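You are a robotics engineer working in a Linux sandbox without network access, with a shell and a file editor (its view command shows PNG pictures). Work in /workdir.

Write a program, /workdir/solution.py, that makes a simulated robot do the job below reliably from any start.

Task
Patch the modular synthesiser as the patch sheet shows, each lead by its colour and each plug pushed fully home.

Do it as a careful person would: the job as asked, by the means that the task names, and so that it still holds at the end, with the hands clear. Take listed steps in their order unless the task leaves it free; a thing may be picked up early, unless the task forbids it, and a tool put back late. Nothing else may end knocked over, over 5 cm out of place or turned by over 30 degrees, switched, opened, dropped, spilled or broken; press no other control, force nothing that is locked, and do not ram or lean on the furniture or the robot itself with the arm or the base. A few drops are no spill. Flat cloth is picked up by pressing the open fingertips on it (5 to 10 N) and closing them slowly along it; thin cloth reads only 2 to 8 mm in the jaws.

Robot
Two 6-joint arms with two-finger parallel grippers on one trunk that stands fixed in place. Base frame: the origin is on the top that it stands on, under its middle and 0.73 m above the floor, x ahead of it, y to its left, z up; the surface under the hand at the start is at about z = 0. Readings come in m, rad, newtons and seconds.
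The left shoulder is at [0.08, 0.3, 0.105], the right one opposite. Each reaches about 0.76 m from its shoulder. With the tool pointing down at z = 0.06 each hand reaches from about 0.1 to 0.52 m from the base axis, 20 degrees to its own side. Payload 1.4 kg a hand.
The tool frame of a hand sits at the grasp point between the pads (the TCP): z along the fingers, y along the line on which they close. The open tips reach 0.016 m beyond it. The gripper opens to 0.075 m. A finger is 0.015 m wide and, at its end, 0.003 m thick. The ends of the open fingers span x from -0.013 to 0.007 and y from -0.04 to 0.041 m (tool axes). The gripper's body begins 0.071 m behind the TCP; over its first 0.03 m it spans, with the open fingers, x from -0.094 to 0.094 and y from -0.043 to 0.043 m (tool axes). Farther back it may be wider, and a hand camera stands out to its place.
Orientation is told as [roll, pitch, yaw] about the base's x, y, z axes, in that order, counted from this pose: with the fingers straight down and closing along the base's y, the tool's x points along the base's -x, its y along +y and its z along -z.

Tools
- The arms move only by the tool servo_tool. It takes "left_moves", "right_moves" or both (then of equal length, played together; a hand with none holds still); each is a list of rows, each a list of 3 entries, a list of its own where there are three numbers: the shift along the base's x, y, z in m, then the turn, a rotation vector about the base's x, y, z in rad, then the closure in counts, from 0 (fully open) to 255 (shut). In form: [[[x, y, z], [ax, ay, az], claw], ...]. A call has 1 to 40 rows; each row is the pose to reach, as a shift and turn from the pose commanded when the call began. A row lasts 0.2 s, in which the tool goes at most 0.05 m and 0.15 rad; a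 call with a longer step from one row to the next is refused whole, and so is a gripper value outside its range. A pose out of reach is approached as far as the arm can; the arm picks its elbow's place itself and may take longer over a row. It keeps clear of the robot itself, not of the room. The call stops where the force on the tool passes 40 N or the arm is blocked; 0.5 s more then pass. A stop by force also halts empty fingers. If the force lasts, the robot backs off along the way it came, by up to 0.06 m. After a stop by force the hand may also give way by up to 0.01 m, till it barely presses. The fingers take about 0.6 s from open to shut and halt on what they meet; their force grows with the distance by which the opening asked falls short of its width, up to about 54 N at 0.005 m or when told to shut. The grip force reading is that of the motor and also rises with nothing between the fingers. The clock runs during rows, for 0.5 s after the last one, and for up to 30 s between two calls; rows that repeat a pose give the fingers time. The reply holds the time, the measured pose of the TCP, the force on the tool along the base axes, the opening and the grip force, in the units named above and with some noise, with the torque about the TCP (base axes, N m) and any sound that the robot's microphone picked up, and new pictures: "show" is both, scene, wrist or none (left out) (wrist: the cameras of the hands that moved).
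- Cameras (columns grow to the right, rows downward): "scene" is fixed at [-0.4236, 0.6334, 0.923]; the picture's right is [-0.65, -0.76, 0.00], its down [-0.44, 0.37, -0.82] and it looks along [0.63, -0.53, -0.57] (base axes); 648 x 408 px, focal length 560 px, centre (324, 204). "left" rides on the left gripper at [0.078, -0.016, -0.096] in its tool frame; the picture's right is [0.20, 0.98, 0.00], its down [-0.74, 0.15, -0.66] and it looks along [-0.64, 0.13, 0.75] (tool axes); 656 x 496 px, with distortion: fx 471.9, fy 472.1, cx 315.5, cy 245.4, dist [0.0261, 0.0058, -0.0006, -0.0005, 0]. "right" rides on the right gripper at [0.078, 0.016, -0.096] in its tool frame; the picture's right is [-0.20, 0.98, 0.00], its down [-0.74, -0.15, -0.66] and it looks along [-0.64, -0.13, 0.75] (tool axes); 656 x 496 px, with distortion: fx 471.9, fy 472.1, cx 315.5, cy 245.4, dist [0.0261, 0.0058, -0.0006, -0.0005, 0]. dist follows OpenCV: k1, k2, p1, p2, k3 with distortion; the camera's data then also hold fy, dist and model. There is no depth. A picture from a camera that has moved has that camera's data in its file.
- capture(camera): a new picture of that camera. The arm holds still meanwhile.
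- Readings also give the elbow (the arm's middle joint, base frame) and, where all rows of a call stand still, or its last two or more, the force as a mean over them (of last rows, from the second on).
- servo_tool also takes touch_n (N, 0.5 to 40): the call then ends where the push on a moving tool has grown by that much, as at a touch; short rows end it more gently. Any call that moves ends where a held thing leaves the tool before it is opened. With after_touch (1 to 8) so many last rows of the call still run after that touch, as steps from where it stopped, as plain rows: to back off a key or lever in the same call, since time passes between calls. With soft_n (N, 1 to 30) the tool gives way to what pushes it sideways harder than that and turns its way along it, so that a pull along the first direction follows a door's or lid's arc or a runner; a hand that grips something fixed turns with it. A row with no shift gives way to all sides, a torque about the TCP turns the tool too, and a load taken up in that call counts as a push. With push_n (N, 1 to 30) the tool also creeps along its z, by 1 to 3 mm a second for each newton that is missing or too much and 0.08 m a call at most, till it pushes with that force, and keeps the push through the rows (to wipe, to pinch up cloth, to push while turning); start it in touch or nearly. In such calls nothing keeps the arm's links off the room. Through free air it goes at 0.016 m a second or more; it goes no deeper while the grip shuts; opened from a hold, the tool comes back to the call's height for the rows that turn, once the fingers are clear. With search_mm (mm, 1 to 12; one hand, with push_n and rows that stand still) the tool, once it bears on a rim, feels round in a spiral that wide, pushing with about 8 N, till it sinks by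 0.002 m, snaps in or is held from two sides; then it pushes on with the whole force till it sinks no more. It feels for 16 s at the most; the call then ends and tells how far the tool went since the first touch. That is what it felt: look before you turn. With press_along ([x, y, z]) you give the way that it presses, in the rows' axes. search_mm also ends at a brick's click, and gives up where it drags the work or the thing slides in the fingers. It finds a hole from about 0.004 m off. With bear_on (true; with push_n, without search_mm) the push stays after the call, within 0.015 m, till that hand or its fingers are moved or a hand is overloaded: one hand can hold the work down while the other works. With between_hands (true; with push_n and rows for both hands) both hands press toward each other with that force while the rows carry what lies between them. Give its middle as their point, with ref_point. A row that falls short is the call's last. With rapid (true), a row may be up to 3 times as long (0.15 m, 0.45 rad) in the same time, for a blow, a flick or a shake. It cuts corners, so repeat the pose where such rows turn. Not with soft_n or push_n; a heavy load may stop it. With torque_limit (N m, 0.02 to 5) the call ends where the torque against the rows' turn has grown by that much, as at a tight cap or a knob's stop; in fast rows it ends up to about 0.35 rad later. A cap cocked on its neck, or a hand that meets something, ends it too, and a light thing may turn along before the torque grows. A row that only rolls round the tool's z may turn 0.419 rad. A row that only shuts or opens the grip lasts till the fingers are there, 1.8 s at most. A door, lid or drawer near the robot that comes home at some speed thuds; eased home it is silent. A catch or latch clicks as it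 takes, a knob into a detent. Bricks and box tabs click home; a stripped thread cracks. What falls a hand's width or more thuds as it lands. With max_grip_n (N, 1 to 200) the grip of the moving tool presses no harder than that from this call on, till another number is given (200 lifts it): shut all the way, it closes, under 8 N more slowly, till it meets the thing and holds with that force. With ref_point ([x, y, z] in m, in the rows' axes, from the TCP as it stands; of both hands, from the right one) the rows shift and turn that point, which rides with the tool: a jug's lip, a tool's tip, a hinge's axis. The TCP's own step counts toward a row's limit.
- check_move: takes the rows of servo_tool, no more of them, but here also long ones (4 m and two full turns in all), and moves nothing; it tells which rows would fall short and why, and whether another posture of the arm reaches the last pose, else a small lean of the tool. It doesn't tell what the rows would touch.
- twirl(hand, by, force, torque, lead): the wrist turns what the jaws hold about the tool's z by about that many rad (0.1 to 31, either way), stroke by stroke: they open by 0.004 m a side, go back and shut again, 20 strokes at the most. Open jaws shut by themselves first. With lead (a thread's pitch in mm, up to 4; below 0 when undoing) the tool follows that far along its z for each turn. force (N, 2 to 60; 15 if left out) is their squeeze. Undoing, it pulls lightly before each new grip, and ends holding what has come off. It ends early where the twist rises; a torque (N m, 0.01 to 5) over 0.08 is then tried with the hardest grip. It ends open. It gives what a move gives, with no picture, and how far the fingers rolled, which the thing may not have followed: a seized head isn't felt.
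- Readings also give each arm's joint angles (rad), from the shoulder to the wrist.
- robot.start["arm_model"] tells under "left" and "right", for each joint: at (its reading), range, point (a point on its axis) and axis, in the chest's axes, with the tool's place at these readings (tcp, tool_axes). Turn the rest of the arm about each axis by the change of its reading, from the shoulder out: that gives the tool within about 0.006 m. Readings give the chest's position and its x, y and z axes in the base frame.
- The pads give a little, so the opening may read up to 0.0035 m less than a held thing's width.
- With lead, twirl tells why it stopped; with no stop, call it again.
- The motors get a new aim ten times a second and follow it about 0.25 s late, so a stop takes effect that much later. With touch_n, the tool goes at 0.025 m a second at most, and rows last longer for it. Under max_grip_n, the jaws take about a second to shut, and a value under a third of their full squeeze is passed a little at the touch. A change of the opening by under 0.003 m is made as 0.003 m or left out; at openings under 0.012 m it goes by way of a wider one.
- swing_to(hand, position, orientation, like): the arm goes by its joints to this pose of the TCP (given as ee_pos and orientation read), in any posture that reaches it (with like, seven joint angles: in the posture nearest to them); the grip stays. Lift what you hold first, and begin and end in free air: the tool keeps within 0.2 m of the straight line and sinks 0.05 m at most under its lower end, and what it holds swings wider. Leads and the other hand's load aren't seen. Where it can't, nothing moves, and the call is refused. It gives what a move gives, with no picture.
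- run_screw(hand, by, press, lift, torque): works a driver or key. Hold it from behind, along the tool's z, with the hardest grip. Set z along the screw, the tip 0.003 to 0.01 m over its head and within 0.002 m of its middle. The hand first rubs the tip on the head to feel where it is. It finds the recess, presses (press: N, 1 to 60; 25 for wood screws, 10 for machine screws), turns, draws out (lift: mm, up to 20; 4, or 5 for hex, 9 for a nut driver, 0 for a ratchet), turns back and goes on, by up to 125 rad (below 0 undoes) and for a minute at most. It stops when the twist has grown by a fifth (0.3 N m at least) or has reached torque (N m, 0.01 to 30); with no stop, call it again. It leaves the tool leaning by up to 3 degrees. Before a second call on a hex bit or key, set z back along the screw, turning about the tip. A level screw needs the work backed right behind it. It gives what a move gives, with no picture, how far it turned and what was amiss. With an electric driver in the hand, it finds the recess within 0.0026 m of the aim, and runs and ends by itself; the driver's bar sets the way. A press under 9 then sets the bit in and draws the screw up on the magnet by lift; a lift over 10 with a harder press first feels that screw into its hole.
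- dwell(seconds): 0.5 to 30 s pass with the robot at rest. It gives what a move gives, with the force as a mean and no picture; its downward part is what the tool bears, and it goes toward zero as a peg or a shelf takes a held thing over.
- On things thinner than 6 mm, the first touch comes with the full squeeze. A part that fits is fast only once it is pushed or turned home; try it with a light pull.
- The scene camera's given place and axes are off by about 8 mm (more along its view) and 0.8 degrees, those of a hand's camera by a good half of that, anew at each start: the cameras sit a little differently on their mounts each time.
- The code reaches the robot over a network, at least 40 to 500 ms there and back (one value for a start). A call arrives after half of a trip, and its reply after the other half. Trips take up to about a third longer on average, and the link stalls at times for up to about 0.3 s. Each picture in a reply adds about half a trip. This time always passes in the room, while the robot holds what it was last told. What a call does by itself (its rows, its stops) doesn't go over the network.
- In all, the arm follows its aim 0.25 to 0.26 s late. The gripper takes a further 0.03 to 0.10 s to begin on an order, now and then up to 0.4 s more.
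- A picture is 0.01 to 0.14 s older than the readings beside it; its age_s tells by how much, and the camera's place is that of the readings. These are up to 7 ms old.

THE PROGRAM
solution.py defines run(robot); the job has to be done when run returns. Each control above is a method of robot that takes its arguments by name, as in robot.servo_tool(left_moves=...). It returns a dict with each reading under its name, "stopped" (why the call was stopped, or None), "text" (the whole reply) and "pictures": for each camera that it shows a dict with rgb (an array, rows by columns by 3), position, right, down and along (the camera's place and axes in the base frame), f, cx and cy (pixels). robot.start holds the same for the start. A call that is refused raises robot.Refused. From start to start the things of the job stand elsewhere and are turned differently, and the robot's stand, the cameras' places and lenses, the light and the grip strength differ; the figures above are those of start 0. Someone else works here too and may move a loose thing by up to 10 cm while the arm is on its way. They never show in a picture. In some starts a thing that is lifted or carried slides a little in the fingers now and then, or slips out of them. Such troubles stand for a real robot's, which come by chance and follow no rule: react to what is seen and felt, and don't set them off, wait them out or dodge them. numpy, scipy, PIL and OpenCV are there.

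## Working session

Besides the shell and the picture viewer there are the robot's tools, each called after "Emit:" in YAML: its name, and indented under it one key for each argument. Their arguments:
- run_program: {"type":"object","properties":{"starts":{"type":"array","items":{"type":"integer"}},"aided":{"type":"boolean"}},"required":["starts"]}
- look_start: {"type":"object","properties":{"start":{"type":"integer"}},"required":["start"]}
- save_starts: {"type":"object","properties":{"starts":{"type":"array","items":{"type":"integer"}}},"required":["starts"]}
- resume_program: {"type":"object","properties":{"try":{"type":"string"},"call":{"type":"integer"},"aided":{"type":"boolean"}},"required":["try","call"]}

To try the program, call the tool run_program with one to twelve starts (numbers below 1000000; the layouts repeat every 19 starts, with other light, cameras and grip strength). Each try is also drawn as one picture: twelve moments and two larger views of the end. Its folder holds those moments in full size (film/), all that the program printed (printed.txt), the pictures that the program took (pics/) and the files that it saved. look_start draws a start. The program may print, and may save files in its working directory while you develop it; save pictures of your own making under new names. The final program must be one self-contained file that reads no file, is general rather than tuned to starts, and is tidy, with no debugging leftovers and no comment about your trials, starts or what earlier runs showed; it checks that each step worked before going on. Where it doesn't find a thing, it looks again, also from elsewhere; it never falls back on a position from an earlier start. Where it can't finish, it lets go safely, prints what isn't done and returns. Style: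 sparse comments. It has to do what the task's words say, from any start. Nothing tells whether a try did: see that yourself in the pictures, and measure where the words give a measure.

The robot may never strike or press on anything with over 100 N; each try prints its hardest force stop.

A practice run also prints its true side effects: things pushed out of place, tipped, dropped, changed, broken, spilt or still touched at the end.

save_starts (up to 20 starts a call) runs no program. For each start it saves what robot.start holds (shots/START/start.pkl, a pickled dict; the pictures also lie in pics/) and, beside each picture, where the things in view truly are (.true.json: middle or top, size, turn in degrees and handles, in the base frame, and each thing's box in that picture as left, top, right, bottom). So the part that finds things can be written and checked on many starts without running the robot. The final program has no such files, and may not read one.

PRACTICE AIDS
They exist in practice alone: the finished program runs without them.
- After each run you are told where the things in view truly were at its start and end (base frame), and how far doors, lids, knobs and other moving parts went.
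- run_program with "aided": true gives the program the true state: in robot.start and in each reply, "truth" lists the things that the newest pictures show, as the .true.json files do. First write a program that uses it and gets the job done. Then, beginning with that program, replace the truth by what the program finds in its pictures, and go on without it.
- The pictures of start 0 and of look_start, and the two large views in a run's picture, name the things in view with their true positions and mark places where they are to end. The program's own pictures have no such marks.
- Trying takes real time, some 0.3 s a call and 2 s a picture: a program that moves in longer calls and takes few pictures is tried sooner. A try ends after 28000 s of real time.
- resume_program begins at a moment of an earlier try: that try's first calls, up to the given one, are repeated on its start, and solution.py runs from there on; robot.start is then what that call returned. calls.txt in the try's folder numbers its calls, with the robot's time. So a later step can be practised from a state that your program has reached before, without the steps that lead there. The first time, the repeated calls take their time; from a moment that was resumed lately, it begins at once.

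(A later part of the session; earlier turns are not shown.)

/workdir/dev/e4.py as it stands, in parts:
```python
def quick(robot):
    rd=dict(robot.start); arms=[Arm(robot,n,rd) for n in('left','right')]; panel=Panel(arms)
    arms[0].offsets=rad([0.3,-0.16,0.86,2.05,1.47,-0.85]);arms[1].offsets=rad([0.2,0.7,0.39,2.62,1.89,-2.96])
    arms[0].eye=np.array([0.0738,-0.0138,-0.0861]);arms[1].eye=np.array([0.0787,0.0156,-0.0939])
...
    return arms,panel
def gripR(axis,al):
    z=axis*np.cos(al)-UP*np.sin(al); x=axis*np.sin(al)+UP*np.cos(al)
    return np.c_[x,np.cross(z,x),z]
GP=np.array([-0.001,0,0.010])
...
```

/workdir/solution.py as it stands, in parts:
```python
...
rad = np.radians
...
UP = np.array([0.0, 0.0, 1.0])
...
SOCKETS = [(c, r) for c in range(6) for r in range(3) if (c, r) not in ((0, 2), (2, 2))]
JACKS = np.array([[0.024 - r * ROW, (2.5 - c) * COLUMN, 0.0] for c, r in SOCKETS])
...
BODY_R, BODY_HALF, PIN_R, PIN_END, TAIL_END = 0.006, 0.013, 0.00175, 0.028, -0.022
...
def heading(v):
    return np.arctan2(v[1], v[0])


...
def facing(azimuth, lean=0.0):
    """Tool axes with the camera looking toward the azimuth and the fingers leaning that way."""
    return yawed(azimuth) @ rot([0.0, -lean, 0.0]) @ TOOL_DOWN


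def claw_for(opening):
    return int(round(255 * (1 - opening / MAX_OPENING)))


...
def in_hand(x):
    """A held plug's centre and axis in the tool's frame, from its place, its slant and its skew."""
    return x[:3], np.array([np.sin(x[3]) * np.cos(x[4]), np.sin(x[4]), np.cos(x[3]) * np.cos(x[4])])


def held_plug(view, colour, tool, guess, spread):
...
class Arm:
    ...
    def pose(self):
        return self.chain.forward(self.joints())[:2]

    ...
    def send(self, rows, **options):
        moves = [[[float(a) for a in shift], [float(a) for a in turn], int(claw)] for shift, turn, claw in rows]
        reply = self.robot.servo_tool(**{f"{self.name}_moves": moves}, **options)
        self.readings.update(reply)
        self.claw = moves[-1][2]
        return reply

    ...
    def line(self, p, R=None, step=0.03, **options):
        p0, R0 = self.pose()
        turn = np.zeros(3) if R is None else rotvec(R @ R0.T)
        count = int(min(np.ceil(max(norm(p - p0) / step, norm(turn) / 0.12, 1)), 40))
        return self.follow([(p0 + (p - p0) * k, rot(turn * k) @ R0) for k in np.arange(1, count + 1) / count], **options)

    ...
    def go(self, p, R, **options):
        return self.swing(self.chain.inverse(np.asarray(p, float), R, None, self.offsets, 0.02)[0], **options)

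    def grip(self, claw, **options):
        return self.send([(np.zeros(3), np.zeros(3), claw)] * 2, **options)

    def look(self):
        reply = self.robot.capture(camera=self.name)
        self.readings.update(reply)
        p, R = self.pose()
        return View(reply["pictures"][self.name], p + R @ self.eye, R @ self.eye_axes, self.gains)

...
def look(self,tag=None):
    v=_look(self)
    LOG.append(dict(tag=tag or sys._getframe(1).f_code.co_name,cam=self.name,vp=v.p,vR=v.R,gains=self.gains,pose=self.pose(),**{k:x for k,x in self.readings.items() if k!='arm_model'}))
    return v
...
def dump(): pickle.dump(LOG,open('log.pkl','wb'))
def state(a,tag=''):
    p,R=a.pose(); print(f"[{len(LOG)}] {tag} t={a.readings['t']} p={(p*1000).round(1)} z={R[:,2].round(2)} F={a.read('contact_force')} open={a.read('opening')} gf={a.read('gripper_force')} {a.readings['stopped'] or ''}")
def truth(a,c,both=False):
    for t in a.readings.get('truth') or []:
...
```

```bash
cd /workdir; cat src/b_vision.py
```

```text
class View:
    """A picture, with the camera's place p and axes R in the base frame."""

    def __init__(self, picture, p, R, gains):
        self.p, self.R = p, R
        self.rgb = picture["rgb"].astype(np.float32) * np.float32(gains)
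        self.f = picture["f"]
        self.K = np.array([[self.f, 0, picture["cx"]], [0, picture.get("fy", self.f), picture["cy"]], [0, 0, 1.0]])
        self.dist = np.array(picture.get("dist", np.zeros(5)), float)
        self.smooth = cv2.GaussianBlur(self.rgb, (0, 0), 0.7)
        self.grey = self.smooth.mean(2)
        self.hsv = cv2.cvtColor(self.smooth / 255, cv2.COLOR_RGB2HSV)

    def rays(self, uv):
        flat = cv2.undistortPoints(np.asarray(uv, float).reshape(-1, 1, 2), self.K, self.dist).reshape(-1, 2)
        return np.c_[flat, np.ones(len(flat))] @ self.R.T

    def on_level(self, uv, z):
        rays = self.rays(uv)
        return self.p + rays * ((z - self.p[2]) / np.minimum(rays[:, 2], -1e-3))[:, None]

    def depth(self, points):
        return (points - self.p) @ self.R[:, 2]

    def lens(self, local):
        z = np.maximum(local[..., 2], 1e-3)
        x, y = local[..., 0] / z, local[..., 1] / z
        k1, k2, p1, p2, k3 = self.dist
        r = np.minimum(x * x + y * y, 4)
        gain = 1 + r * (k1 + r * (k2 + r * k3))
        u = x * gain + 2 * p1 * x * y + p2 * (r + 2 * x * x)
        v = y * gain + p1 * (r + 2 * y * y) + 2 * p2 * x * y
        return np.stack([u * self.K[0, 0] + self.K[0, 2], v * self.K[1, 1] + self.K[1, 2]], -1)

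    def pixels(self, points):
        return self.lens((points - self.p) @ self.R)

    def inside(self, uv, border=0):
        rows, columns = self.grey.shape
        return ((uv >= border) & (uv <= np.array([columns, rows]) - 1 - border)).all(-1)

    def mask(self, colour, dimmest=0.12):
        low, high, saturation = COLOURS[colour]
        hue = (self.hsv[..., 0] - low) % 360
        return ((hue < high - low) & (self.hsv[..., 1] > saturation) & (self.hsv[..., 2] > dimmest)).astype(np.uint8)

    def dark(self):
        return ((self.grey < 85) & (self.smooth.max(2) - self.smooth.min(2) < 22)).astype(np.uint8)


def sample(image, uv):
    flat = np.clip(uv, -9, 9999).astype(np.float32).reshape(1, -1, 2)
    values = cv2.remap(image.astype(np.float32, copy=False), flat[..., 0], flat[..., 1], cv2.INTER_LINEAR)
    return values.reshape(np.shape(uv)[:-1] + image.shape[2:])


def find_fingertip(dark, near):
    """The end of the dark finger that comes into the picture from below."""
    u, v = np.round(near).astype(int)
    window = cv2.morphologyEx(dark[v - 50:v + 70, u - 70:u + 70], cv2.MORPH_OPEN, np.ones((3, 3), np.uint8))
    labels = cv2.connectedComponents(window)[1]
    bottom = labels[-1][labels[-1] > 0]
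    if not len(bottom):
        return None
    finger = labels == np.bincount(bottom).argmax()
    widths = finger.sum(1)
    top = np.argmax(widths > 0)
    if not 0 < top < 100 or not 7 < widths[top + 4] < 20 or not 15 < widths[top + 15] < 36:
        return None
    columns = np.nonzero(finger[top + 1:top + 5])[1]
    return np.array([u - 70 + columns.mean(), v - 50 + top + 0.5 - min(widths[top] / 7, 1)])


def find_rings(view):
    """Grey rings round a dark hole on a light ground: column, row and width in pixels."""
    ground = cv2.morphologyEx(cv2.GaussianBlur(view.grey, (0, 0), 1.2), cv2.MORPH_CLOSE, np.ones((71, 71), np.uint8))
    shade = view.grey / np.maximum(ground, 1)
    turns = np.linspace(0, 2 * np.pi, 32, endpoint=False)
    radii = np.linspace(0, 1.4, 29)
    rings = []
    for threshold in (0.8, 0.72, 0.62):
        for outline in cv2.findContours((shade < threshold).astype(np.uint8), cv2.RETR_LIST, cv2.CHAIN_APPROX_NONE)[0]:
            if not 16 < len(outline) < 260:
                continue
            centre, (a, b), slant = cv2.fitEllipse(outline)
            if min(a, b) < max(3.5, 0.18 * max(a, b)) or abs(cv2.contourArea(outline) / (np.pi * a * b / 4) - 1) > 0.12:
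                continue
            if any(norm(np.subtract(centre, ring[:2])) < ring[2] / 2 for ring in rings):
                continue
            spokes = np.c_[(a / 2 + 0.4) * np.cos(turns), (b / 2 + 0.4) * np.sin(turns)] @ yawed(rad(slant))[:2, :2].T
            profile = sample(shade, centre + spokes[:, None] * radii[:, None])
            core, band, outer = profile[:, :4].mean(), np.median(profile[:, 14:17]), np.median(profile[:, 25:])
            if core > band - 0.08 or band > outer - 0.15 or profile[:, 15].std() > 0.08 or profile[:, 25].std() > 0.09:
                continue
            edge = radii[16] + 0.05 * (np.clip((outer - profile[:, 16:26]) / (outer - band), 0, 1).sum(1) - 0.5)
            centre, size, _ = cv2.fitEllipse((centre + spokes * edge[:, None]).astype(np.float32))
            rings.append((*centre, max(size)))
    return np.array(rings).reshape(-1, 3)


def refine_pose(view, points, uv, R, t):
    turn, shift = cv2.solvePnPRefineLM(np.ascontiguousarray(points), np.ascontiguousarray(uv), view.K, view.dist,
                                       rotvec(R).reshape(3, 1), t.reshape(3, 1).copy())
    return rot(turn.ravel()), shift.ravel()


def panel_matches(view):
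    """Ways to lay the panel's jacks over the rings in view, fullest first: (jacks, pixels, place, axes)."""
    rings = find_rings(view)
    if len(rings) < 4:
        return []
    places = view.on_level(rings[:, :2], PANEL_Z)
    keep = abs(rings[:, 2] * view.depth(places) / view.f / 0.012 - 1) < 0.35
    uv, spots = rings[keep, :2], places[keep] @ [1, 1j, 0]
    grid = JACKS @ [1, 1j, 0]
    guesses = {}
    for a in spots:
        for turn in np.r_[(spots - a) / (1j * COLUMN), (spots - a) / ROW]:
            if 0.8 < abs(turn) < 1.25 and abs(np.angle(turn)) < 0.75:
                for node in grid:
                    gaps = abs((a + (grid - node) * turn)[:, None] - spots)
                    hit = np.nonzero(gaps.min(1) < 0.011)[0]
                    if len(hit) >= 4:
                        guesses[tuple(hit), tuple(gaps.argmin(1)[hit])] = a - node * turn, np.angle(turn)
    found = {}
    for (hit, seen), (centre, yaw) in guesses.items():
        R, t = view.R.T @ yawed(yaw), view.R.T @ ([centre.real, centre.imag, PANEL_Z] - view.p)
        for tolerance in (6, 2, 1.2):
            R, t = refine_pose(view, JACKS[list(hit)], uv[list(seen)], R, t)
            gaps = norm(view.lens(JACKS @ R.T + t)[:, None] - uv, axis=2)
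            hit = np.nonzero(gaps.min(1) < tolerance)[0]
            seen = gaps.argmin(1)[hit]
            if len(hit) < 4:
                break
        if len(hit) >= 4 and (view.R @ R)[2, 2] > 0.98:
            found[tuple(hit), tuple(seen)] = hit, uv[seen], view.p + view.R @ t, view.R @ R
    return sorted(found.values(), key=lambda match: -len(match[0]))


def body_outline(eye, centre, axis, caps):
    """Points on the outline of a plug's body as seen from the eye, with the outline's direction there."""
    offset = eye - centre
    toward = offset - (offset @ axis) * axis
    graze = np.arccos(min(BODY_R / max(norm(toward), 1e-6), 0.9))
    toward = unit(toward)
    side = np.cross(axis, toward)
    along = np.linspace(-0.85, 0.85, 12) * BODY_HALF
    spread = np.linspace(-0.68, 0.68, 12)
    turns = np.concatenate([np.full(12, graze), np.full(12, -graze)]
                           + [np.pi + spread * (np.pi - graze) if seen else spread * graze for seen in caps])
    lengths = np.r_[along, along, np.full(12, BODY_HALF), np.full(12, -BODY_HALF)]
    spokes = np.outer(np.cos(turns), toward) + np.outer(np.sin(turns), side)
    tangents = np.outer(-np.sin(turns), toward) + np.outer(np.cos(turns), side)
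    tangents[:24] = axis
    return centre + np.outer(lengths, axis) + BODY_R * spokes, tangents


def fit_plug(view, mask, pose_of, x, prior, hidden=None, reaches=(0.7, 0.5, 0.3, 0.2, 0.12)):
    """Fit the body's outline to the edges of the mask; pose_of turns the parameters x into centre and axis.

    Gives the parameters and which of the outline's points (two sides, front rim, back rim) lie on an edge.
    """
    x = np.array(x, float)
    good = np.zeros(48, bool)
    for reach in reaches:
        centre, axis = pose_of(x)
        if view.depth(centre) < 0.04:
            return x, np.zeros((4, 12), bool)
        ahead = (view.p - centre) @ axis
        caps = ahead > BODY_HALF, ahead < -BODY_HALF
        points, tangents = body_outline(view.p, centre, axis, caps)
        uv = view.pixels(points)
        normals = (view.pixels(points + 1e-5 * tangents) - uv)[:, ::-1] * [1, -1]
        normals *= (np.sign(((uv - view.pixels(centre)) * normals).sum(1)) / (norm(normals, axis=1) + 1e-12))[:, None]
        width = 2 * BODY_R * view.f / view.depth(centre)
        half = int(2 * max(reach * width, 2.5)) + 6
        steps = np.arange(-half, half + 1) * 0.5
        line = uv[:, None] + normals[:, None] * steps[:, None]
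        filled = sample(mask, line) > 0.5
        middles = steps[:-1] + 0.25
        cost = np.where(filled[:, :-1] & ~filled[:, 1:] & (abs(middles) < steps[-6]), abs(middles), np.inf)
        rough = middles[cost.argmin(1)]
        change = (np.diff(sample(view.smooth, line), axis=1) ** 2).sum(2) * (abs(middles - rough[:, None]) < 2.3)
        change = np.maximum(change - 0.3 * change.max(1, keepdims=True), 0)
        edges = uv + normals * ((change @ middles) / (change.sum(1) + 1e-9))[:, None]
        use = np.isfinite(cost.min(1)) & view.inside(edges, 3)
        if hidden is not None:
            use &= sample(hidden, edges + 3 * normals) < 0.5
        if use.sum() < 8:
            return x, np.zeros((4, 12), bool)

        def gaps(y):
            return ((view.pixels(body_outline(view.p, *pose_of(y), caps)[0]) - edges) * normals).sum(1)

        scale = max(0.5, 0.15 * reach * width)

        def residuals(y):
            gap = gaps(y)[use]
            return np.r_[np.sign(gap) * scale * np.sqrt(np.log1p((gap / scale) ** 2)), prior(y)]

        for _ in range(4):
            r = residuals(x)
            J = np.array([(residuals(x + 1e-6 * e) - r) / 1e-6 for e in np.eye(len(x))]).T
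            step = np.linalg.lstsq(J, -r, rcond=None)[0]
            x = min((x + k * step for k in (0, 0.3, 0.6, 1)), key=lambda y: norm(residuals(y)))
        good = use & (abs(gaps(x)) < max(1.0, 0.035 * width))
    return x, good.reshape(4, 12)


def direction(azimuth, rise=0.0):
    return np.array([np.cos(azimuth) * np.cos(rise), np.sin(azimuth) * np.cos(rise), np.sin(rise)])


def along_plug(centre, axis, start, end):
    return centre + np.outer(np.linspace(start, end, 8), axis)


def lying_plugs(view, colour, floor=0.0):
    """The plugs of a colour that lie on the level at that height: (centre, axis toward the pin, quality)."""
    mask = view.mask(colour)
    z = floor + BODY_R
    if not len(rows):
        return []
    thickness = cv2.distanceTransform(cv2.morphologyEx(mask, cv2.MORPH_CLOSE, np.ones((3, 3), np.uint8)), cv2.DIST_L2, 5)
    places = view.on_level(np.c_[columns, rows], z)
    depths = view.depth(places)
    core = np.zeros_like(mask)
    core[rows, columns] = (thickness[rows, columns] * depths / view.f > 0.0043) & (depths < 0.6)
    count, labels = cv2.connectedComponents(core)
    soft, dark = mask.astype(np.float32), view.dark()
    plugs = []
    for label in range(1, count):
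        spots = places[labels[rows, columns] == label]
        if len(spots) < 12:
            continue
        middle = spots.mean(0)
        spread, ways = np.linalg.eigh(np.cov(spots.T))
        if not 0.002 < np.sqrt(spread[2]) < 0.02:
            continue
        x, good = fit_plug(view, soft, lambda y: (y[:3], direction(y[3], y[4])), [*middle, heading(ways[:, 2]), 0],
                           lambda y: [(y[2] - z) / 0.003, y[4] / 0.02])
        centre, axis = x[:3], direction(x[3], x[4])
        if good[:2].sum() < 14 or good[2:].sum() < 6 or abs(centre[2] - z) > 0.02:
            continue
        ends = [view.pixels(along_plug(centre, way * axis, 0.021, 0.03)) for way in (1, -1)]
        tails = [sample(soft, end).mean() + 0.5 * (sample(dark, end).mean() + 1 - view.inside(end).mean()) for end in ends]
        if abs(tails[0] - tails[1]) > 0.25:
            plugs.append((centre, axis if tails[0] < tails[1] else -axis, good.mean()))
    return plugs


def in_hand(x):
    """A held plug's centre and axis in the tool's frame, from its place, its slant and its skew."""
    return x[:3], np.array([np.sin(x[3]) * np.cos(x[4]), np.sin(x[4]), np.cos(x[3]) * np.cos(x[4])])


def held_plug(view, colour, tool, guess, spread):
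    p, R = tool

    def pose_of(x):
        centre, axis = in_hand(x)
        return p + R @ centre, R @ axis

    mask = view.mask(colour, dimmest=0.04)
    return fit_plug(view, mask, pose_of, guess, lambda x: (x - guess) / spread, reaches=(0.6, 0.4, 0.2, 0.1, 0.08))
```

```bash
cd /workdir; cat src/c_arm.py; cat dev/dbg.py dev/mk.sh dev/e3.py dev/e4.py dev/e5.py dev/lm.py dev/ld.py
```

```text
class Arm:
    """One arm. Poses are true ones: the readings corrected by the joint offsets found at the start."""

    def __init__(self, robot, name, readings):
        self.robot, self.name, self.readings = robot, name, readings
        self.side = 1 if name == "left" else -1
        self.chain = Chain(readings["arm_model"][name], np.array(readings["chest position"]))
        self.offsets = rad([0, 0.3, 0.5, 3, 0, 0])
        self.gains = np.ones(3)
        self.claw = 0
        picture = readings["pictures"][name]
        p, R = self.read_pose()
        axes = np.c_[picture["right"], picture["down"], picture["along"]]
        self.eye, self.eye_axes = R.T @ (picture["position"] - p), Rotation.from_matrix(R.T @ axes).as_matrix()

    def read(self, what):
        return np.array(self.readings[f"{self.name}_{what}"])

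    def read_pose(self):
        return self.read("ee_pos"), Rotation.from_euler("xyz", self.read("orientation")).as_matrix() @ TOOL_DOWN

    def read_joints(self):
        q = self.read("joint angles")[JOINTS]
        at, axes_at, points, axes = self.chain.forward(q)
        p, R = self.read_pose()
        J = np.vstack([np.cross(axes, at - points).T, 0.2 * axes.T])
        return q + np.linalg.solve(J.T @ J + 1e-3 * np.eye(6), J.T @ np.r_[p - at, 0.2 * rotvec(R @ axes_at.T)])

    def joints(self):
        return self.read_joints() + self.offsets

    def pose(self):
        return self.chain.forward(self.joints())[:2]

    def solve(self, p, R, margin=0.0, near=None):
        q, miss = self.chain.inverse(np.asarray(p, float), R, near, self.offsets, margin)
        return q if miss < 5e-4 else None

    def send(self, rows, **options):
        moves = [[[float(a) for a in shift], [float(a) for a in turn], int(claw)] for shift, turn, claw in rows]
        reply = self.robot.servo_tool(**{f"{self.name}_moves": moves}, **options)
        self.readings.update(reply)
        self.claw = moves[-1][2]
        return reply

    def follow(self, poses, claw=None, **options):
        p0, R0 = self.pose()
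        claw = self.claw if claw is None else claw
        q = self.joints()
        read_p, read_R = self.chain.forward(q - self.offsets)[:2]
        rows = []
        for p, R in poses:
            q = self.chain.inverse(p, R, q, self.offsets)[0]
            p, R = self.chain.forward(q - self.offsets)[:2]
            rows.append((p - read_p, rotvec(R @ read_R.T), claw))
        return self.send(rows, **options)

    def line(self, p, R=None, step=0.03, **options):
        p0, R0 = self.pose()
        turn = np.zeros(3) if R is None else rotvec(R @ R0.T)
        count = int(min(np.ceil(max(norm(p - p0) / step, norm(turn) / 0.12, 1)), 40))
        return self.follow([(p0 + (p - p0) * k, rot(turn * k) @ R0) for k in np.arange(1, count + 1) / count], **options)

    def swing(self, q, **options):
        q0 = self.joints()
        for count in range(1, 41):
            poses = [self.chain.forward(q0 + (q - q0) * k / count)[:2] for k in range(count + 1)]
            if all(norm(a[0] - b[0]) < 0.042 and norm(rotvec(a[1] @ b[1].T)) < 0.135 for a, b in zip(poses, poses[1:])):
                break
        return self.follow(poses[1:], **options)

    def go(self, p, R, **options):
        return self.swing(self.chain.inverse(np.asarray(p, float), R, None, self.offsets, 0.02)[0], **options)

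    def grip(self, claw, **options):
        return self.send([(np.zeros(3), np.zeros(3), claw)] * 2, **options)

    def look(self):
        reply = self.robot.capture(camera=self.name)
        self.readings.update(reply)
        p, R = self.pose()
        return View(reply["pictures"][self.name], p + R @ self.eye, R @ self.eye_axes, self.gains)

    def find_eye(self, views):
        """Correct the camera's place on the hand by where it sees the open fingertips."""
        view = views[0]
        dark = (np.mean([v.dark() for v in views], axis=0) > 0.7).astype(np.uint8)
        tips = np.array([TIP * [1, way, 1] + [0, way * self.read("opening") / 2, 0] for way in (1, -1)])
        seen = [find_fingertip(dark, uv) for uv in view.lens((tips - self.eye) @ self.eye_axes)]
        if any(uv is None for uv in seen):
            return False

        def residuals(x):
            uv = view.lens((tips - self.eye - x[:3]) @ self.eye_axes @ rot(x[3:]))
            return np.r_[(uv - seen).ravel() / 0.3, x[:3] / 0.01, x[3:] / 0.005]

        x = least_squares(residuals, np.zeros(6)).x
        self.eye, self.eye_axes = self.eye + x[:3], self.eye_axes @ rot(x[3:])
        return True


class Panel:
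    """The synthesiser's place, found together with the arms' joint offsets from views of its jacks."""

    def __init__(self, arms):
        self.arms, self.sightings = arms, []
        self.p, self.R = None, np.eye(3)

    def match(self, view):
        matches = panel_matches(view)
        if self.p is not None:
            near = [m for m in matches if norm(m[2] - self.p) < 0.022]
            if near and len(near[0][0]) == len(matches[0][0]):
                return min((m for m in near if len(m[0]) == len(near[0][0])), key=lambda m: norm(m[2] - self.p))
        if matches and len(matches[0][0]) >= 8 and (len(matches) == 1 or len(matches[1][0]) < len(matches[0][0])):
            return matches[0]
        return None

    def note(self, arm, view):
        match = self.match(view)
        if match:
            self.sightings.append((arm, arm.read_joints(), view.lens, JACKS[match[0]], match[1]))
            if self.p is None:
                self.p, self.R = level(match[2]) + PANEL_Z * UP, yawed(heading(match[3][:, 0]))
        return match

    def calibrate(self):
        usual, spread = rad([0, 0.3, 0.5, 3, 0, 0]), rad([0.7, 0.7, 0.7, 2, 2, 2])

        def residuals(x):
            errors = []
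            for arm, q, lens, jacks, uv in self.sightings:
                p, R = arm.chain.forward(q + (x[:6] if arm is self.arms[0] else x[6:12]))[:2]
                points = jacks @ yawed(x[14]).T + [x[12], x[13], PANEL_Z]
                errors.append((lens(((points - p) @ R - arm.eye) @ arm.eye_axes) - uv).ravel() / 3)
            return np.r_[np.concatenate(errors), (x[:12] - np.tile(usual, 2)) / np.tile(spread, 2)]

        start = np.r_[self.arms[0].offsets, self.arms[1].offsets, self.p[:2], heading(self.R[:, 0])]
        fit = least_squares(residuals, start, loss="soft_l1")
        x = fit.x
        self.arms[0].offsets, self.arms[1].offsets = x[:6], x[6:12]
        self.p, self.R = np.array([x[12], x[13], PANEL_Z]), yawed(x[14])
        return 3 * fit.fun[:-12].std()

import pickle, sys
np.set_printoptions(precision=4,suppress=True,linewidth=200)
LOG=[]
_look=Arm.look
def look(self,tag=None):
    v=_look(self)
    LOG.append(dict(tag=tag or sys._getframe(1).f_code.co_name,cam=self.name,vp=v.p,vR=v.R,gains=self.gains,pose=self.pose(),**{k:x for k,x in self.readings.items() if k!='arm_model'}))
    return v
Arm.look=look
def scene(robot,tag=''):
    r=robot.capture(camera='scene'); LOG.append(dict(tag=tag,cam='scene',**r))
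def dump(): pickle.dump(LOG,open('log.pkl','wb'))
def state(a,tag=''):
    p,R=a.pose(); print(f"[{len(LOG)}] {tag} t={a.readings['t']} p={(p*1000).round(1)} z={R[:,2].round(2)} F={a.read('contact_force')} open={a.read('opening')} gf={a.read('gripper_force')} {a.readings['stopped'] or ''}")
def truth(a,c,both=False):
    for t in a.readings.get('truth') or []:
        if t['name']==c+' patch plug' and (both or norm(np.array(t['centre'])-a.pose()[0])<0.05): print('      true',t['centre'],t['yaw'],t['tilt'],t['foot_top_z'])
cd /workdir; cat src/a_geom.py src/b_vision.py src/c_arm.py dev/dbg.py "$@" > solution.py
def survey(robot):
    rd=dict(robot.start); arms=[Arm(robot,n,rd) for n in('left','right')]; panel=Panel(arms)
    for a in arms:
        s=a.side; views=[]
        a.go((0.19,0.12*s,0.17),facing(rad(-30*s),rad(3)),claw=0); views.append(a.look()); panel.note(a,views[-1])
        c=panel.p
        for d,az,lean in(((-0.1,0.04,0.12),-10,8),((-0.04,0.12,0.1),-75,0),((-0.04,0.0,0.05),-30,18)):
            a.go(c+np.array(d)*[1,s,1],facing(rad(az*s),rad(lean))); views.append(a.look()); m=panel.note(a,views[-1]); print(m and len(m[0]))
        print(a.find_eye(views),a.eye)
        a.go((0.24,0.32*s,0.15),facing(0))
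    print('rms',panel.calibrate(),np.degrees(arms[0].offsets),np.degrees(arms[1].offsets),panel.p)
    return arms,panel
def gripR(axis,al):
    z=axis*np.cos(al)-UP*np.sin(al); x=axis*np.sin(al)+UP*np.cos(al)
    return np.c_[x,np.cross(z,x),z]
GP=np.array([-0.001,0,0.010])
def run(robot):
  try:
    (a,b),panel=survey(robot)
    a.go((0.38,0.3,0.13),facing(0)); P=lying_plugs(a.look(),'green'); c,ax,_=min(P,key=lambda p:p[0][0]); print(P)
    for hgt in(0.05,0.025):
        R=gripR(ax,rad(62)); a.go(c-R@GP-R[:,2]*hgt-0.01*ax,R,claw=claw_for(0.03)); P=lying_plugs(a.look(),'green'); print(P)
        c,ax,_=min(P,key=lambda p:norm(p[0]-c)); state(a,'hover')
    a.line(c-R@GP+0.015*UP,R); state(a,'above'); print('aim',c-R@GP)
    a.line(c-R@GP-0.006*UP,R,step=0.004,touch_n=6); state(a,'down'); a.look()
    a.grip(255,max_grip_n=12); state(a,'grip'); a.look(); truth(a,'green')
    a.line(a.pose()[0]+0.06*UP); state(a,'lift'); a.look(); truth(a,'green')
    tip=np.array([0.3,0.27,0]); az=rad(0); f=direction(az)
    b.go((0.31,0.08,0.12),facing(rad(90),rad(25)))
    def at(lean,beta,dz):
        R=facing(az,lean); return tip+0.028*(f*np.sin(beta)+UP*np.cos(beta))-R@GP+dz*UP,R
    a.go(*at(rad(42),rad(20),0.03)); state(a,'pre'); a.look(); b.look(); truth(a,'green')
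    a.line(*at(rad(42),rad(20),-0.008),step=0.004,touch_n=5); state(a,'touch'); a.look(); b.look(); truth(a,'green')
    p,R=a.pose(); tip=tip+p-at(rad(42),rad(20),0)[0]; print('tip',tip)
    a.follow([at(rad(42-22*k),rad(20-20*k),-0.001*k) for k in np.linspace(0.1,1,10)]); state(a,'pivot'); a.look(); b.look(); truth(a,'green')
    a.grip(255,max_grip_n=200); state(a,'grip')
    a.line(a.pose()[0]+0.07*UP); state(a,'lift'); a.look(); b.look(); truth(a,'green')
  finally: dump()
def quick(robot):
    rd=dict(robot.start); arms=[Arm(robot,n,rd) for n in('left','right')]; panel=Panel(arms)
    arms[0].offsets=rad([0.3,-0.16,0.86,2.05,1.47,-0.85]);arms[1].offsets=rad([0.2,0.7,0.39,2.62,1.89,-2.96])
    arms[0].eye=np.array([0.0738,-0.0138,-0.0861]);arms[1].eye=np.array([0.0787,0.0156,-0.0939])
    panel.p=np.array([0.3002,0.0278,0.05]);panel.R=yawed(rad(2))
    return arms,panel
def gripR(axis,al):
    z=axis*np.cos(al)-UP*np.sin(al); x=axis*np.sin(al)+UP*np.cos(al)
    return np.c_[x,np.cross(z,x),z]
GP=np.array([-0.001,0,0.010])
def locate(panel,v):
    r=find_rings(v);W=JACKS@panel.R.T+panel.p
    if not len(r): return None
    G=v.on_level(r[:,:2],PANEL_Z);best=None
    for j in range(len(r)):
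      for i in range(16):
        d=unit(v.rays(r[j,:2])[0]);sh=W[i]-(v.p+d*((W[i]-v.p)@d))
        if norm(sh)>0.012: continue
        x=np.r_[sh,0,0,0]
        for tol in(14,5,2):
            f=lambda x:v.lens((W-v.p-x[:3])@rot(x[3:])@v.R)
            D=norm(f(x)[:,None]-r[:,:2],axis=2);h=np.nonzero(D.min(1)<tol)[0];m=D.argmin(1)[h]
            s=least_squares(lambda x:np.r_[(f(x)[h]-r[m,:2]).ravel()/0.3,x[:3]/0.005,x[3:]/0.015],x);x=s.x
        sc=len(h)*10-s.cost
        if best is None or sc>best[0]: best=sc,x,len(h)
    x=best[1];print('   rings',len(r),best[2],(x[:3]*1000).round(1),np.degrees(x[3:]).round(1))
    Q=rot(x[3:]);return v.p+x[:3]-Q@v.p,Q
def run(robot):
  try:
    (a,b),panel=quick(robot)
    c=np.array([0.4139,0.2851,0.006]);ax=np.array([0.2455,-0.9694,0]);AL=rad(54);R=gripR(ax,AL);c=c-0.006*ax
    a.go(c-R@GP+0.05*UP,R,claw=claw_for(0.03))
    a.line(c-R@GP+0.015*UP,R); a.line(c-R@GP-0.006*UP,R,step=0.004,touch_n=6)
    a.grip(255,max_grip_n=200); state(a,'grip');truth(a,'green')
    a.line(a.pose()[0]+0.12*UP)
    x,g=held_plug(a.look(),'green',a.pose(),np.array([0,0,0.014,AL,0]),np.array([0.004,0.0005,0.003,0.02,0.01]));print(x,g.sum(1))
    ce,axt=in_hand(x);tip=ce+PIN_END*axt
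    b.go((0.27,-0.07,0.13),facing(rad(60),rad(12)))
    J=panel.p+panel.R@JACKS[SOCKETS.index((2,1))];R=facing(rad(-30),AL)
    a.go(J+0.09*UP-R@tip,R)
    for trial,off in enumerate(((0,0,0),(0.0025,0,0))):
        sh=np.zeros(3)
        for h in(0.025,0.008,0.004):
            a.line(J+off+h*UP-R@tip-sh,R);t,Q=locate(panel,a.look());p,Ra=a.pose();T=p+Ra@tip;sh=t+Q@T-T;print('tip-J',(T+sh-J)*1000);truth(a,'green')
        b.look()
        r=a.send([(np.zeros(3),np.zeros(3),255)]*3,push_n=20,search_mm=4,press_along=[0,0,-1]);state(a,'search');print([l for l in r['text'].split('\n') if not l.startswith(('left_','right_','chest','head'))]);a.look();b.look();truth(a,'green')
        if trial==0: a.line(a.pose()[0]+0.045*UP,step=0.006);state(a,'out');a.look();truth(a,'green')
    a.grip(claw_for(0.024));state(a,'open');a.look();truth(a,'green')
    p,R=a.pose();a.line(p-0.06*R[:,2]);a.go((0.2,0.1,0.17),facing(rad(-30),rad(8)));a.look();b.look();scene(robot);truth(a,'green',1)
  finally: dump()
import sys,glob,pickle,numpy as np
sys.path.insert(0,'/workdir/dev');from mont import mont
L=pickle.load(open(glob.glob(f'/workdir/runs/{sys.argv[1]}*/log.pkl')[0],'rb'))
sel=sys.argv[2]
idx=[i for i,l in enumerate(L) if l.get('cam') and l['tag'].split(' ')[0] in sel.split(',')] if sel[0].isalpha() else [i for i in eval('np.r_['+sel+']') if i<len(L) and L[i].get('cam')]
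cols=int(sys.argv[3]) if len(sys.argv)>3 else 4
mont([np.ascontiguousarray(L[i]['pictures'][L[i]['cam']]['rgb'][...,::-1] if L[i]['cam']=='scene' else L[i]['pictures'][L[i]['cam']]['rgb'][::-1,::-1,::-1]) for i in idx],'/workdir/pics/z.png',cols,min(656,1600//cols),[f"{i} {L[i]['cam']} {L[i]['tag']}" for i in idx])
import glob as _g
for _f in sorted(_g.glob('/workdir/src/*.py')): exec(compile(open(_f).read(),_f,'exec'))
import pickle,sys,time,glob;sys.path.insert(0,'/workdir/dev');from mont import mont
np.set_printoptions(precision=4,suppress=True,linewidth=200)
def load(r): return pickle.load(open(glob.glob(f'/workdir/runs/{r}*/log.pkl')[0],'rb'))
def vw(l): return View(l['pictures'][l['cam']],l['vp'],l['vR'],l['gains'])
def draw_plug(im,v,ce,ax,k=1,o=(0,0),col=(255,255,0)):
    a=(v.p-ce)@ax
    for u in v.pixels(np.r_[body_outline(v.p,ce,ax,(a>BODY_HALF,a<-BODY_HALF))[0],[ce+PIN_END*ax]]): cv2.circle(im,tuple(np.round((u-o+.5)*k-.5).astype(int)),1,col,-1)
```

View /workdir/start0/pics/000_scene.png

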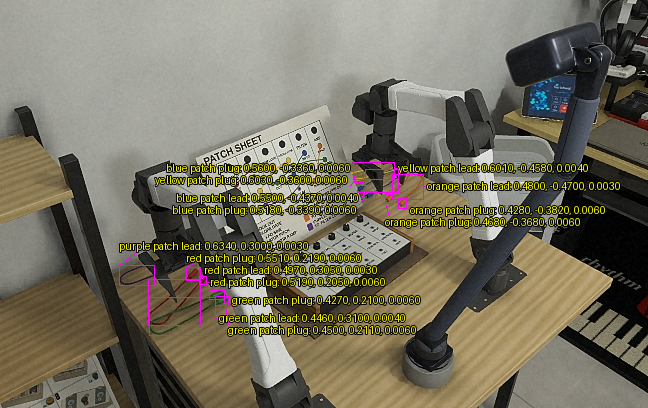

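```bash
cd /workdir; python3 dev/lm.py 008 0:16 4; cat runs/008_start9/printed.txt | cut -c1-400; ls runs/008_start9 runs/008_start9/film; cat shots/9/pics/*scene*.true.json | head -c 3000
```

```text
[0] grip t=8.6 p=[413.2 296.2  16.3] z=[ 0.16 -0.58 -0.8 ] F=[-1.8  0.1  4.4] open=0.0106 gf=52.3 
      true [0.43, 0.282, 0.007] -165.0 90 [0.001, 0.013]
[0.0013 0.0003 0.0169 0.9419 0.0061] [11  5 11  0]
   rings 8 4 [ 0.5  2.  -2.6] [-0.1  0.2 -0.7]
tip-J [-0.37   -1.2968 27.1326]
      true [0.294, 0.054, 0.105] 60.0 2 [0.08, 0.13]
   rings 8 2 [ -1.3  -6.2 -10.5] [-0.1  0.3  2.6]
tip-J [ 1.9256 -1.3848 -2.1848]
      true [0.295, 0.054, 0.084] 60.0 1 [0.059, 0.109]
   rings 9 2 [-0.8 -0.2 -2.4] [ 0.2  0.2 -0.1]
tip-J [-2.1827  2.61    6.086 ]
      true [0.293, 0.057, 0.084] 60.0 1 [0.059, 0.109]
[5] search t=30.4 p=[275.8  58.7  79.8] z=[ 0.75 -0.39 -0.54] F=[-1.3  2.7  2.6] open=0.0106 gf=51.7 stopped in row 3 (left hand): it sank and bears again, or is held from two sides; the commanded pose is now the measured one
['t: 30.4', "left joints allow a turn about the tool's z of: [2.443, -1.745]", 'the left tool went since the first touch: [0.0, -0.0012, -0.0069]', 'stopped in row 3 (left hand): it sank and bears again, or is held from two sides; the commanded pose is now the measured one']
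      true [0.295, 0.054, 0.067] 61.0 2 [0.042, 0.092]
[7] out t=33.5 p=[274.4  60.9 113. ] z=[ 0.74 -0.38 -0.56] F=[ 0.9 -0.2 -3. ] open=0.0106 gf=52.2 
      true [0.293, 0.057, 0.099] 61.0 2 [0.074, 0.124]
   rings 7 4 [-1.4  1.  -2. ] [ 0.   0.2 -0.7]
tip-J [-1.0238 -2.4907 27.2614]
      true [0.293, 0.053, 0.105] 60.0 2 [0.08, 0.13]
   rings 10 6 [-1.3  1.2 -2.7] [-0.   0.  -0.9]
tip-J [ 4.4872 -1.7317 14.4379]
      true [0.299, 0.053, 0.093] 59.0 3 [0.067, 0.118]
   rings 6 2 [-0.4  2.1 -2.3] [ 0.   0.1 -0.7]
tip-J [2.5131 2.2686 2.4014]
      true [0.298, 0.056, 0.08] 60.0 3 [0.055, 0.106]
[12] search t=57.5 p=[283.9  55.   79.5] z=[ 0.77 -0.52 -0.37] F=[-2.7  2.7  9.7] open=0.0106 gf=52.1 
['t: 57.5', "left joints allow a turn about the tool's z of: [2.443, -1.745]", 'the left tool went since the first touch: [0.0027, -0.0008, -0.0036]']
      true [0.308, 0.046, 0.076] 59.0 15 [0.05, 0.102]
[14] open t=59.8 p=[281.6  65.8  63.9] z=[ 0.77 -0.48 -0.42] F=[-2.2  1.2  7.2] open=0.0243 gf=0.0 
      true [0.318, 0.027, 0.058] 124.0 90 [0.05, 0.067]
      true [0.443, 0.173, 0.016] -54.0 53 [-0.005, 0.037]
runs/008_start9:
calls.txt
film
film.png
log.pkl
pics
printed.txt
solution.py

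runs/008_start9/film:
00_0s.png
01_5s.png
02_10s.png
03_18s.png
04_24s.png
05_30s.png
06_30s.png
07_36s.png
08_58s.png
09_64s.png
10_65s.png
11_65s.png
{"time_s": 0.0, "things": [{"name": "red patch lead", "centre": [0.552, 0.393, 0.003], "corners": [[0.566, 0.309, 0.006], [0.569, 0.453, 0.002], [0.537, 0.46, 0.002], [0.526, 0.324, 0.006]], "top_z": 0.006, "box": [206, 141, 243, 151]}, {"name": "red patch plug", "centre": [0.518, 0.302, 0.006], "size": [0.012, 0.012, 0.05], "yaw": 159.0, "tilt": 90, "foot_top_z": [0.0, 0.012]}, {"name": "red patch plug", "centre": [0.557, 0.287, 0.006], "size": [0.012, 0.012, 0.05], "yaw": 159.0, "tilt": 90, "foot_top_z": [0.0, 0.012], "box": [252, 142, 263, 148]}, {"name": "yellow patch lead", "centre": [0.597, -0.347, 0.003], "corners": [[0.599, -0.413, 0.002], [0.638, -0.278, 0.006], [0.597, -0.267, 0.006], [0.568, -0.404, 0.002]], "top_z": 0.006, "box": [414, 138, 457, 156]}, {"name": "yellow patch plug", "centre": [0.603, -0.245, 0.006], "size": [0.012, 0.012, 0.05], "yaw": 165.0, "tilt": 90, "foot_top_z": [0.0, 0.012], "box": [403, 142, 414, 147]}, {"name": "yellow patch plug", "centre": [0.644, -0.256, 0.006], "size": [0.012, 0.012, 0.05], "yaw": 165.0, "tilt": 90, "foot_top_z": [0.0, 0.012], "box": [405, 135, 416, 140]}, {"name": "blue patch lead", "centre": [0.524, -0.392, 0.003], "corners": [[0.506, -0.455, 0.002], [0.539, -0.456, 0.002], [0.544, -0.315, 0.006], [0.502, -0.315, 0.006]], "top_z": 0.006, "box": [434, 158, 475, 171]}, {"name": "blue patch plug", "centre": [0.502, -0.292, 0.006], "size": [0.012, 0.012, 0.05], "yaw": -179.0, "tilt": 90, "foot_top_z": [0.0, 0.012], "box": [417, 165, 429, 169]}, {"name": "blue patch plug", "centre": [0.544, -0.292, 0.006], "size": [0.012, 0.012, 0.05], "yaw": -179.0, "tilt": 90, "foot_top_z":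 [0.0, 0.012], "box": [415, 156, 429, 160]}, {"name": "green patch lead", "centre": [0.424, 0.384, 0.003], "corners": [[0.423, 0.304, 0.006], [0.464, 0.314, 0.006], [0.422, 0.452, 0.002], [0.394, 0.443, 0.002]], "top_z": 0.006, "box": [196, 164, 242, 181]}, {"name": "green patch plug", "centre": [0.429, 0.282, 0.006], "size": [0.012, 0.012, 0.05], "yaw": -166.0, "tilt": 90, "foot_top_z": [0.0, 0.012], "box": [242, 171, 257, 176]}, {"name": "green patch plug", "centre": [0.469, 0.292, 0.006], "size": [0.012, 0.012, 0.05], "yaw": -166.0, "tilt": 90, "foot_top_z": [0.0, 0.012], "box": [242, 161, 257, 166]}, {"name": "orange patch lead", "centre": [0.418, -0.353, 0.003], "corners": [[0.419, -0.418, 0.002], [0.46, -0.284, 0.006], [0.419, -0.273, 0.006], [0.388, -0.41, 0.002]], "top_z": 0.006, "box": [423, 176, 471, 199]}, {"name": "orange patch plug", "centre": [0.426, -0.251, 0.006], "size": [0.012, 0.012, 0.05], "yaw": 164.0, "tilt": 90, "foot_top_z": [0.0, 0.012], "box": [408, 181, 424, 187]}, {"name": "orange patch plug", "centre": [0.466, -0.262, 0.006], "size": [0.012, 0.012, 0.05], "yaw": 164.0, "tilt": 90, "foot_top_z": [0.0, 0.012], "box": [410, 172, 425, 178]}, {"name": "purple patch lead", "centre": [0.6, 0.46, 0.003], "corners": [[0.579, 0.383, 0.006], [0.62, 0.383, 0.006], [0.613, 0.521, 0.002], [0.584, 0.521, 0.0
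```

View /workdir/pics/z.png

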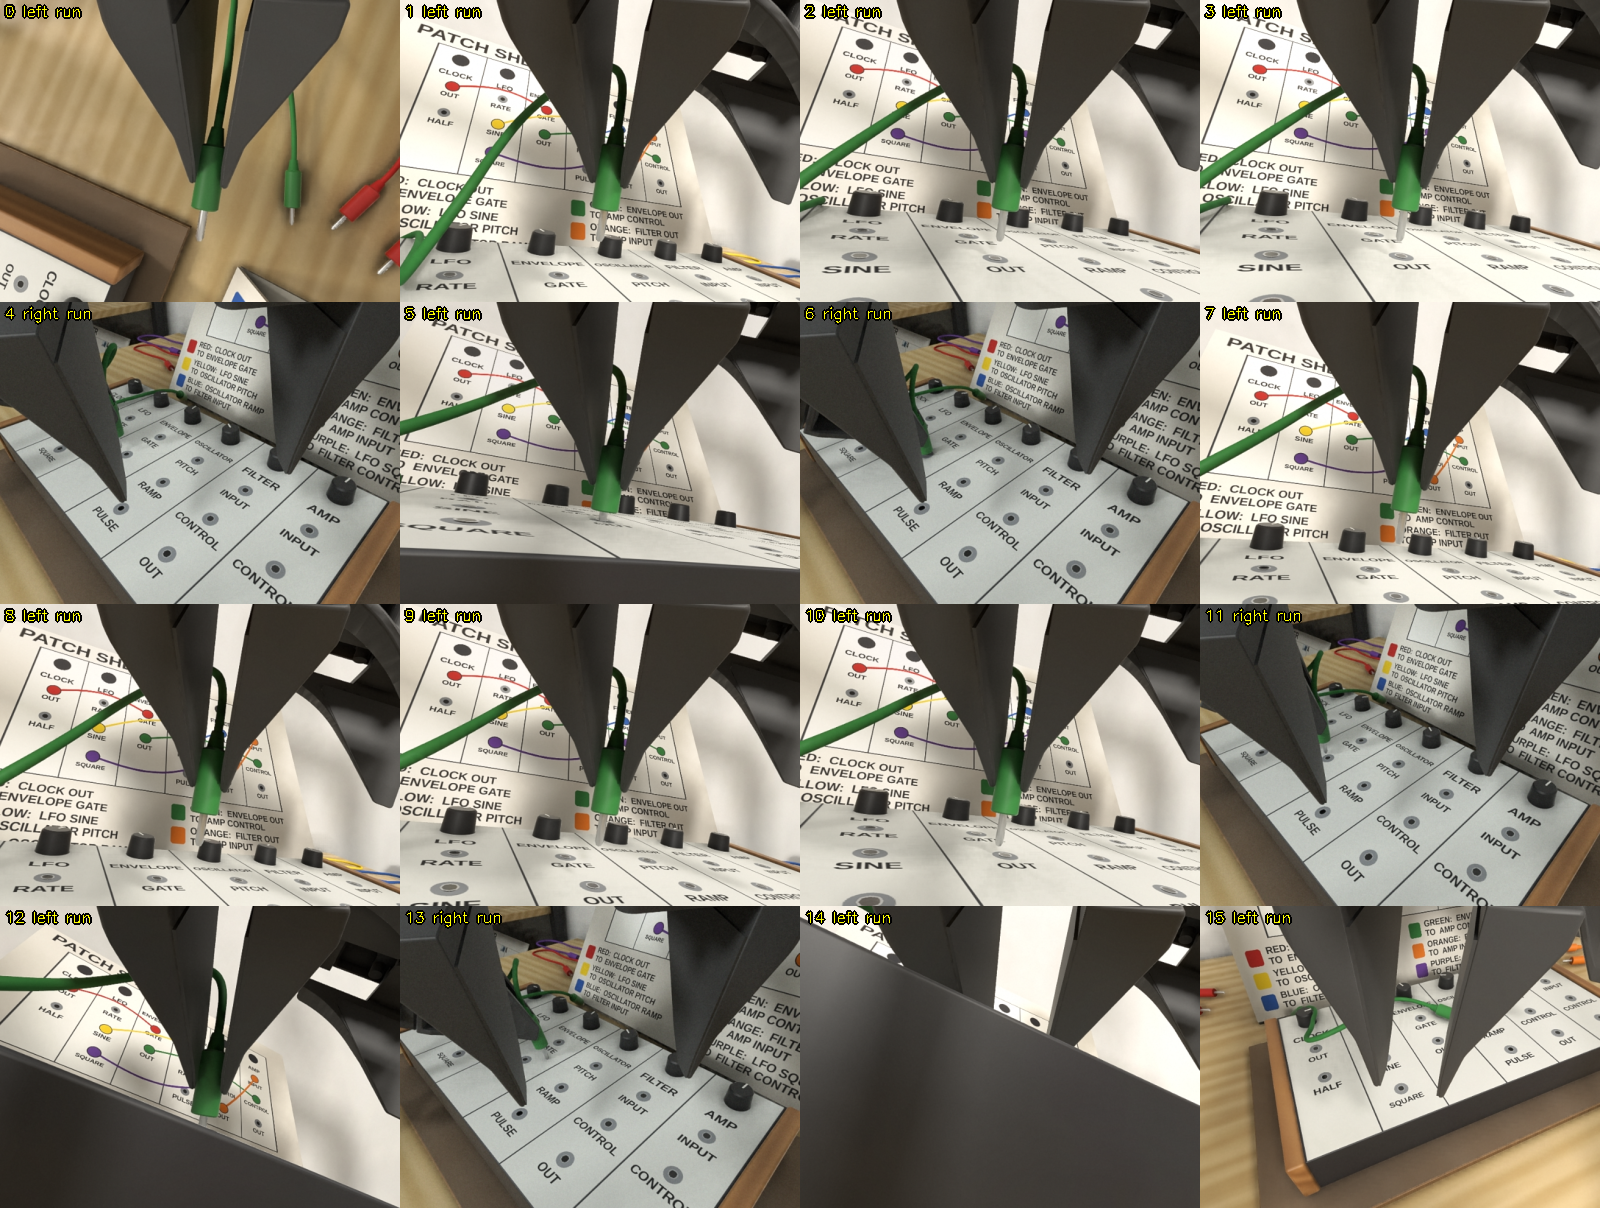

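```bash
cd /workdir; cat > dev/e6.py <<'EOF'
def said(r): print('   ',[l for l in r['text'].split('\n') if not l.startswith(('left_','right_','chest','head','t:','left j','right j'))])
def run(robot):
  try:
    (a,b),panel=quick(robot)
    c=np.array([0.4139,0.2851,0.006]);ax=np.array([0.2455,-0.9694,0]);AL=rad(62);R=gripR(ax,AL);c=c-0.002*ax
    a.go(c-R@GP+0.05*UP,R,claw=claw_for(0.03))
    a.line(c-R@GP+0.015*UP,R); a.line(c-R@GP-0.006*UP,R,step=0.004,touch_n=6)
    a.grip(255,max_grip_n=4); state(a,'grip');truth(a,'green')
    a.line(a.pose()[0]+0.06*UP);a.look();truth(a,'green')
    n=panel.R[:,1];W=panel.p+panel.R@[0.03,0.169,0.0];az=heading(n)-rad(10)
    def at(d,lean,z=0.0):
        R=facing(az,rad(lean));return W+n*d+z*UP-R@GP,R
    b.go((0.17,0.09,0.1),facing(rad(50),rad(30)))
    a.go(*at(0.05,10,0.02));a.line(*at(0.04,10));state(a,'pre');a.look();b.look();truth(a,'green')
    for d,lean in((0.015,5),(0.0,0),(-0.012,0)):
        a.line(*at(d,lean),step=0.005);state(a,'push');a.look();truth(a,'green')
    b.look()
    a.line(*at(0.05,5,0.01));a.grip(255,max_grip_n=200);state(a,'back')
    x,g=held_plug(a.look(),'green',a.pose(),np.array([0,0,0.014,rad(15),0]),np.array([0.004,0.0005,0.004,0.2,0.01]));print(x,g.sum(1));truth(a,'green')
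    ce,axt=in_hand(x);tip=ce+PIN_END*axt
    b.go((0.27,-0.08,0.13),facing(rad(60),rad(12)))
    J=panel.p+panel.R@JACKS[SOCKETS.index((2,1))];R=facing(rad(-30),x[3])
    a.line(a.pose()[0]+0.06*UP)
    a.go(J+0.04*UP-R@tip,R)
    sh=np.zeros(3)
    for h in(0.02,0.006):
        a.line(J+h*UP-R@tip-sh,R);t,Q=locate(panel,a.look());p,Ra=a.pose();T=p+Ra@tip;sh=t+Q@T-T;print('tip-J',(T+sh-J)*1000);truth(a,'green')
    r=a.send([(np.zeros(3),np.zeros(3),255)]*3,push_n=20,search_mm=4,press_along=[0,0,-1]);state(a,'search');said(r);a.look();b.look();truth(a,'green')
    for k in range(2):
        r=a.line(a.pose()[0]-(0.02+0.02*k)*UP,step=0.005);state(a,'press');said(r);a.look();truth(a,'green')
    b.look()
  finally: dump()
EOF
sed -i '/^def run/,$d' dev/e4.py; sh dev/mk.sh dev/e4.py dev/e6.py; grep -c "def locate" solution.py; tail -5 dev/e4.py
```

```text
1
            s=least_squares(lambda x:np.r_[(f(x)[h]-r[m,:2]).ravel()/0.3,x[:3]/0.005,x[3:]/0.015],x);x=s.x
        sc=len(h)*10-s.cost
        if best is None or sc>best[0]: best=sc,x,len(h)
    x=best[1];print('   rings',len(r),best[2],(x[:3]*1000).round(1),np.degrees(x[3:]).round(1))
    Q=rot(x[3:]);return v.p+x[:3]-Q@v.p,Q
```

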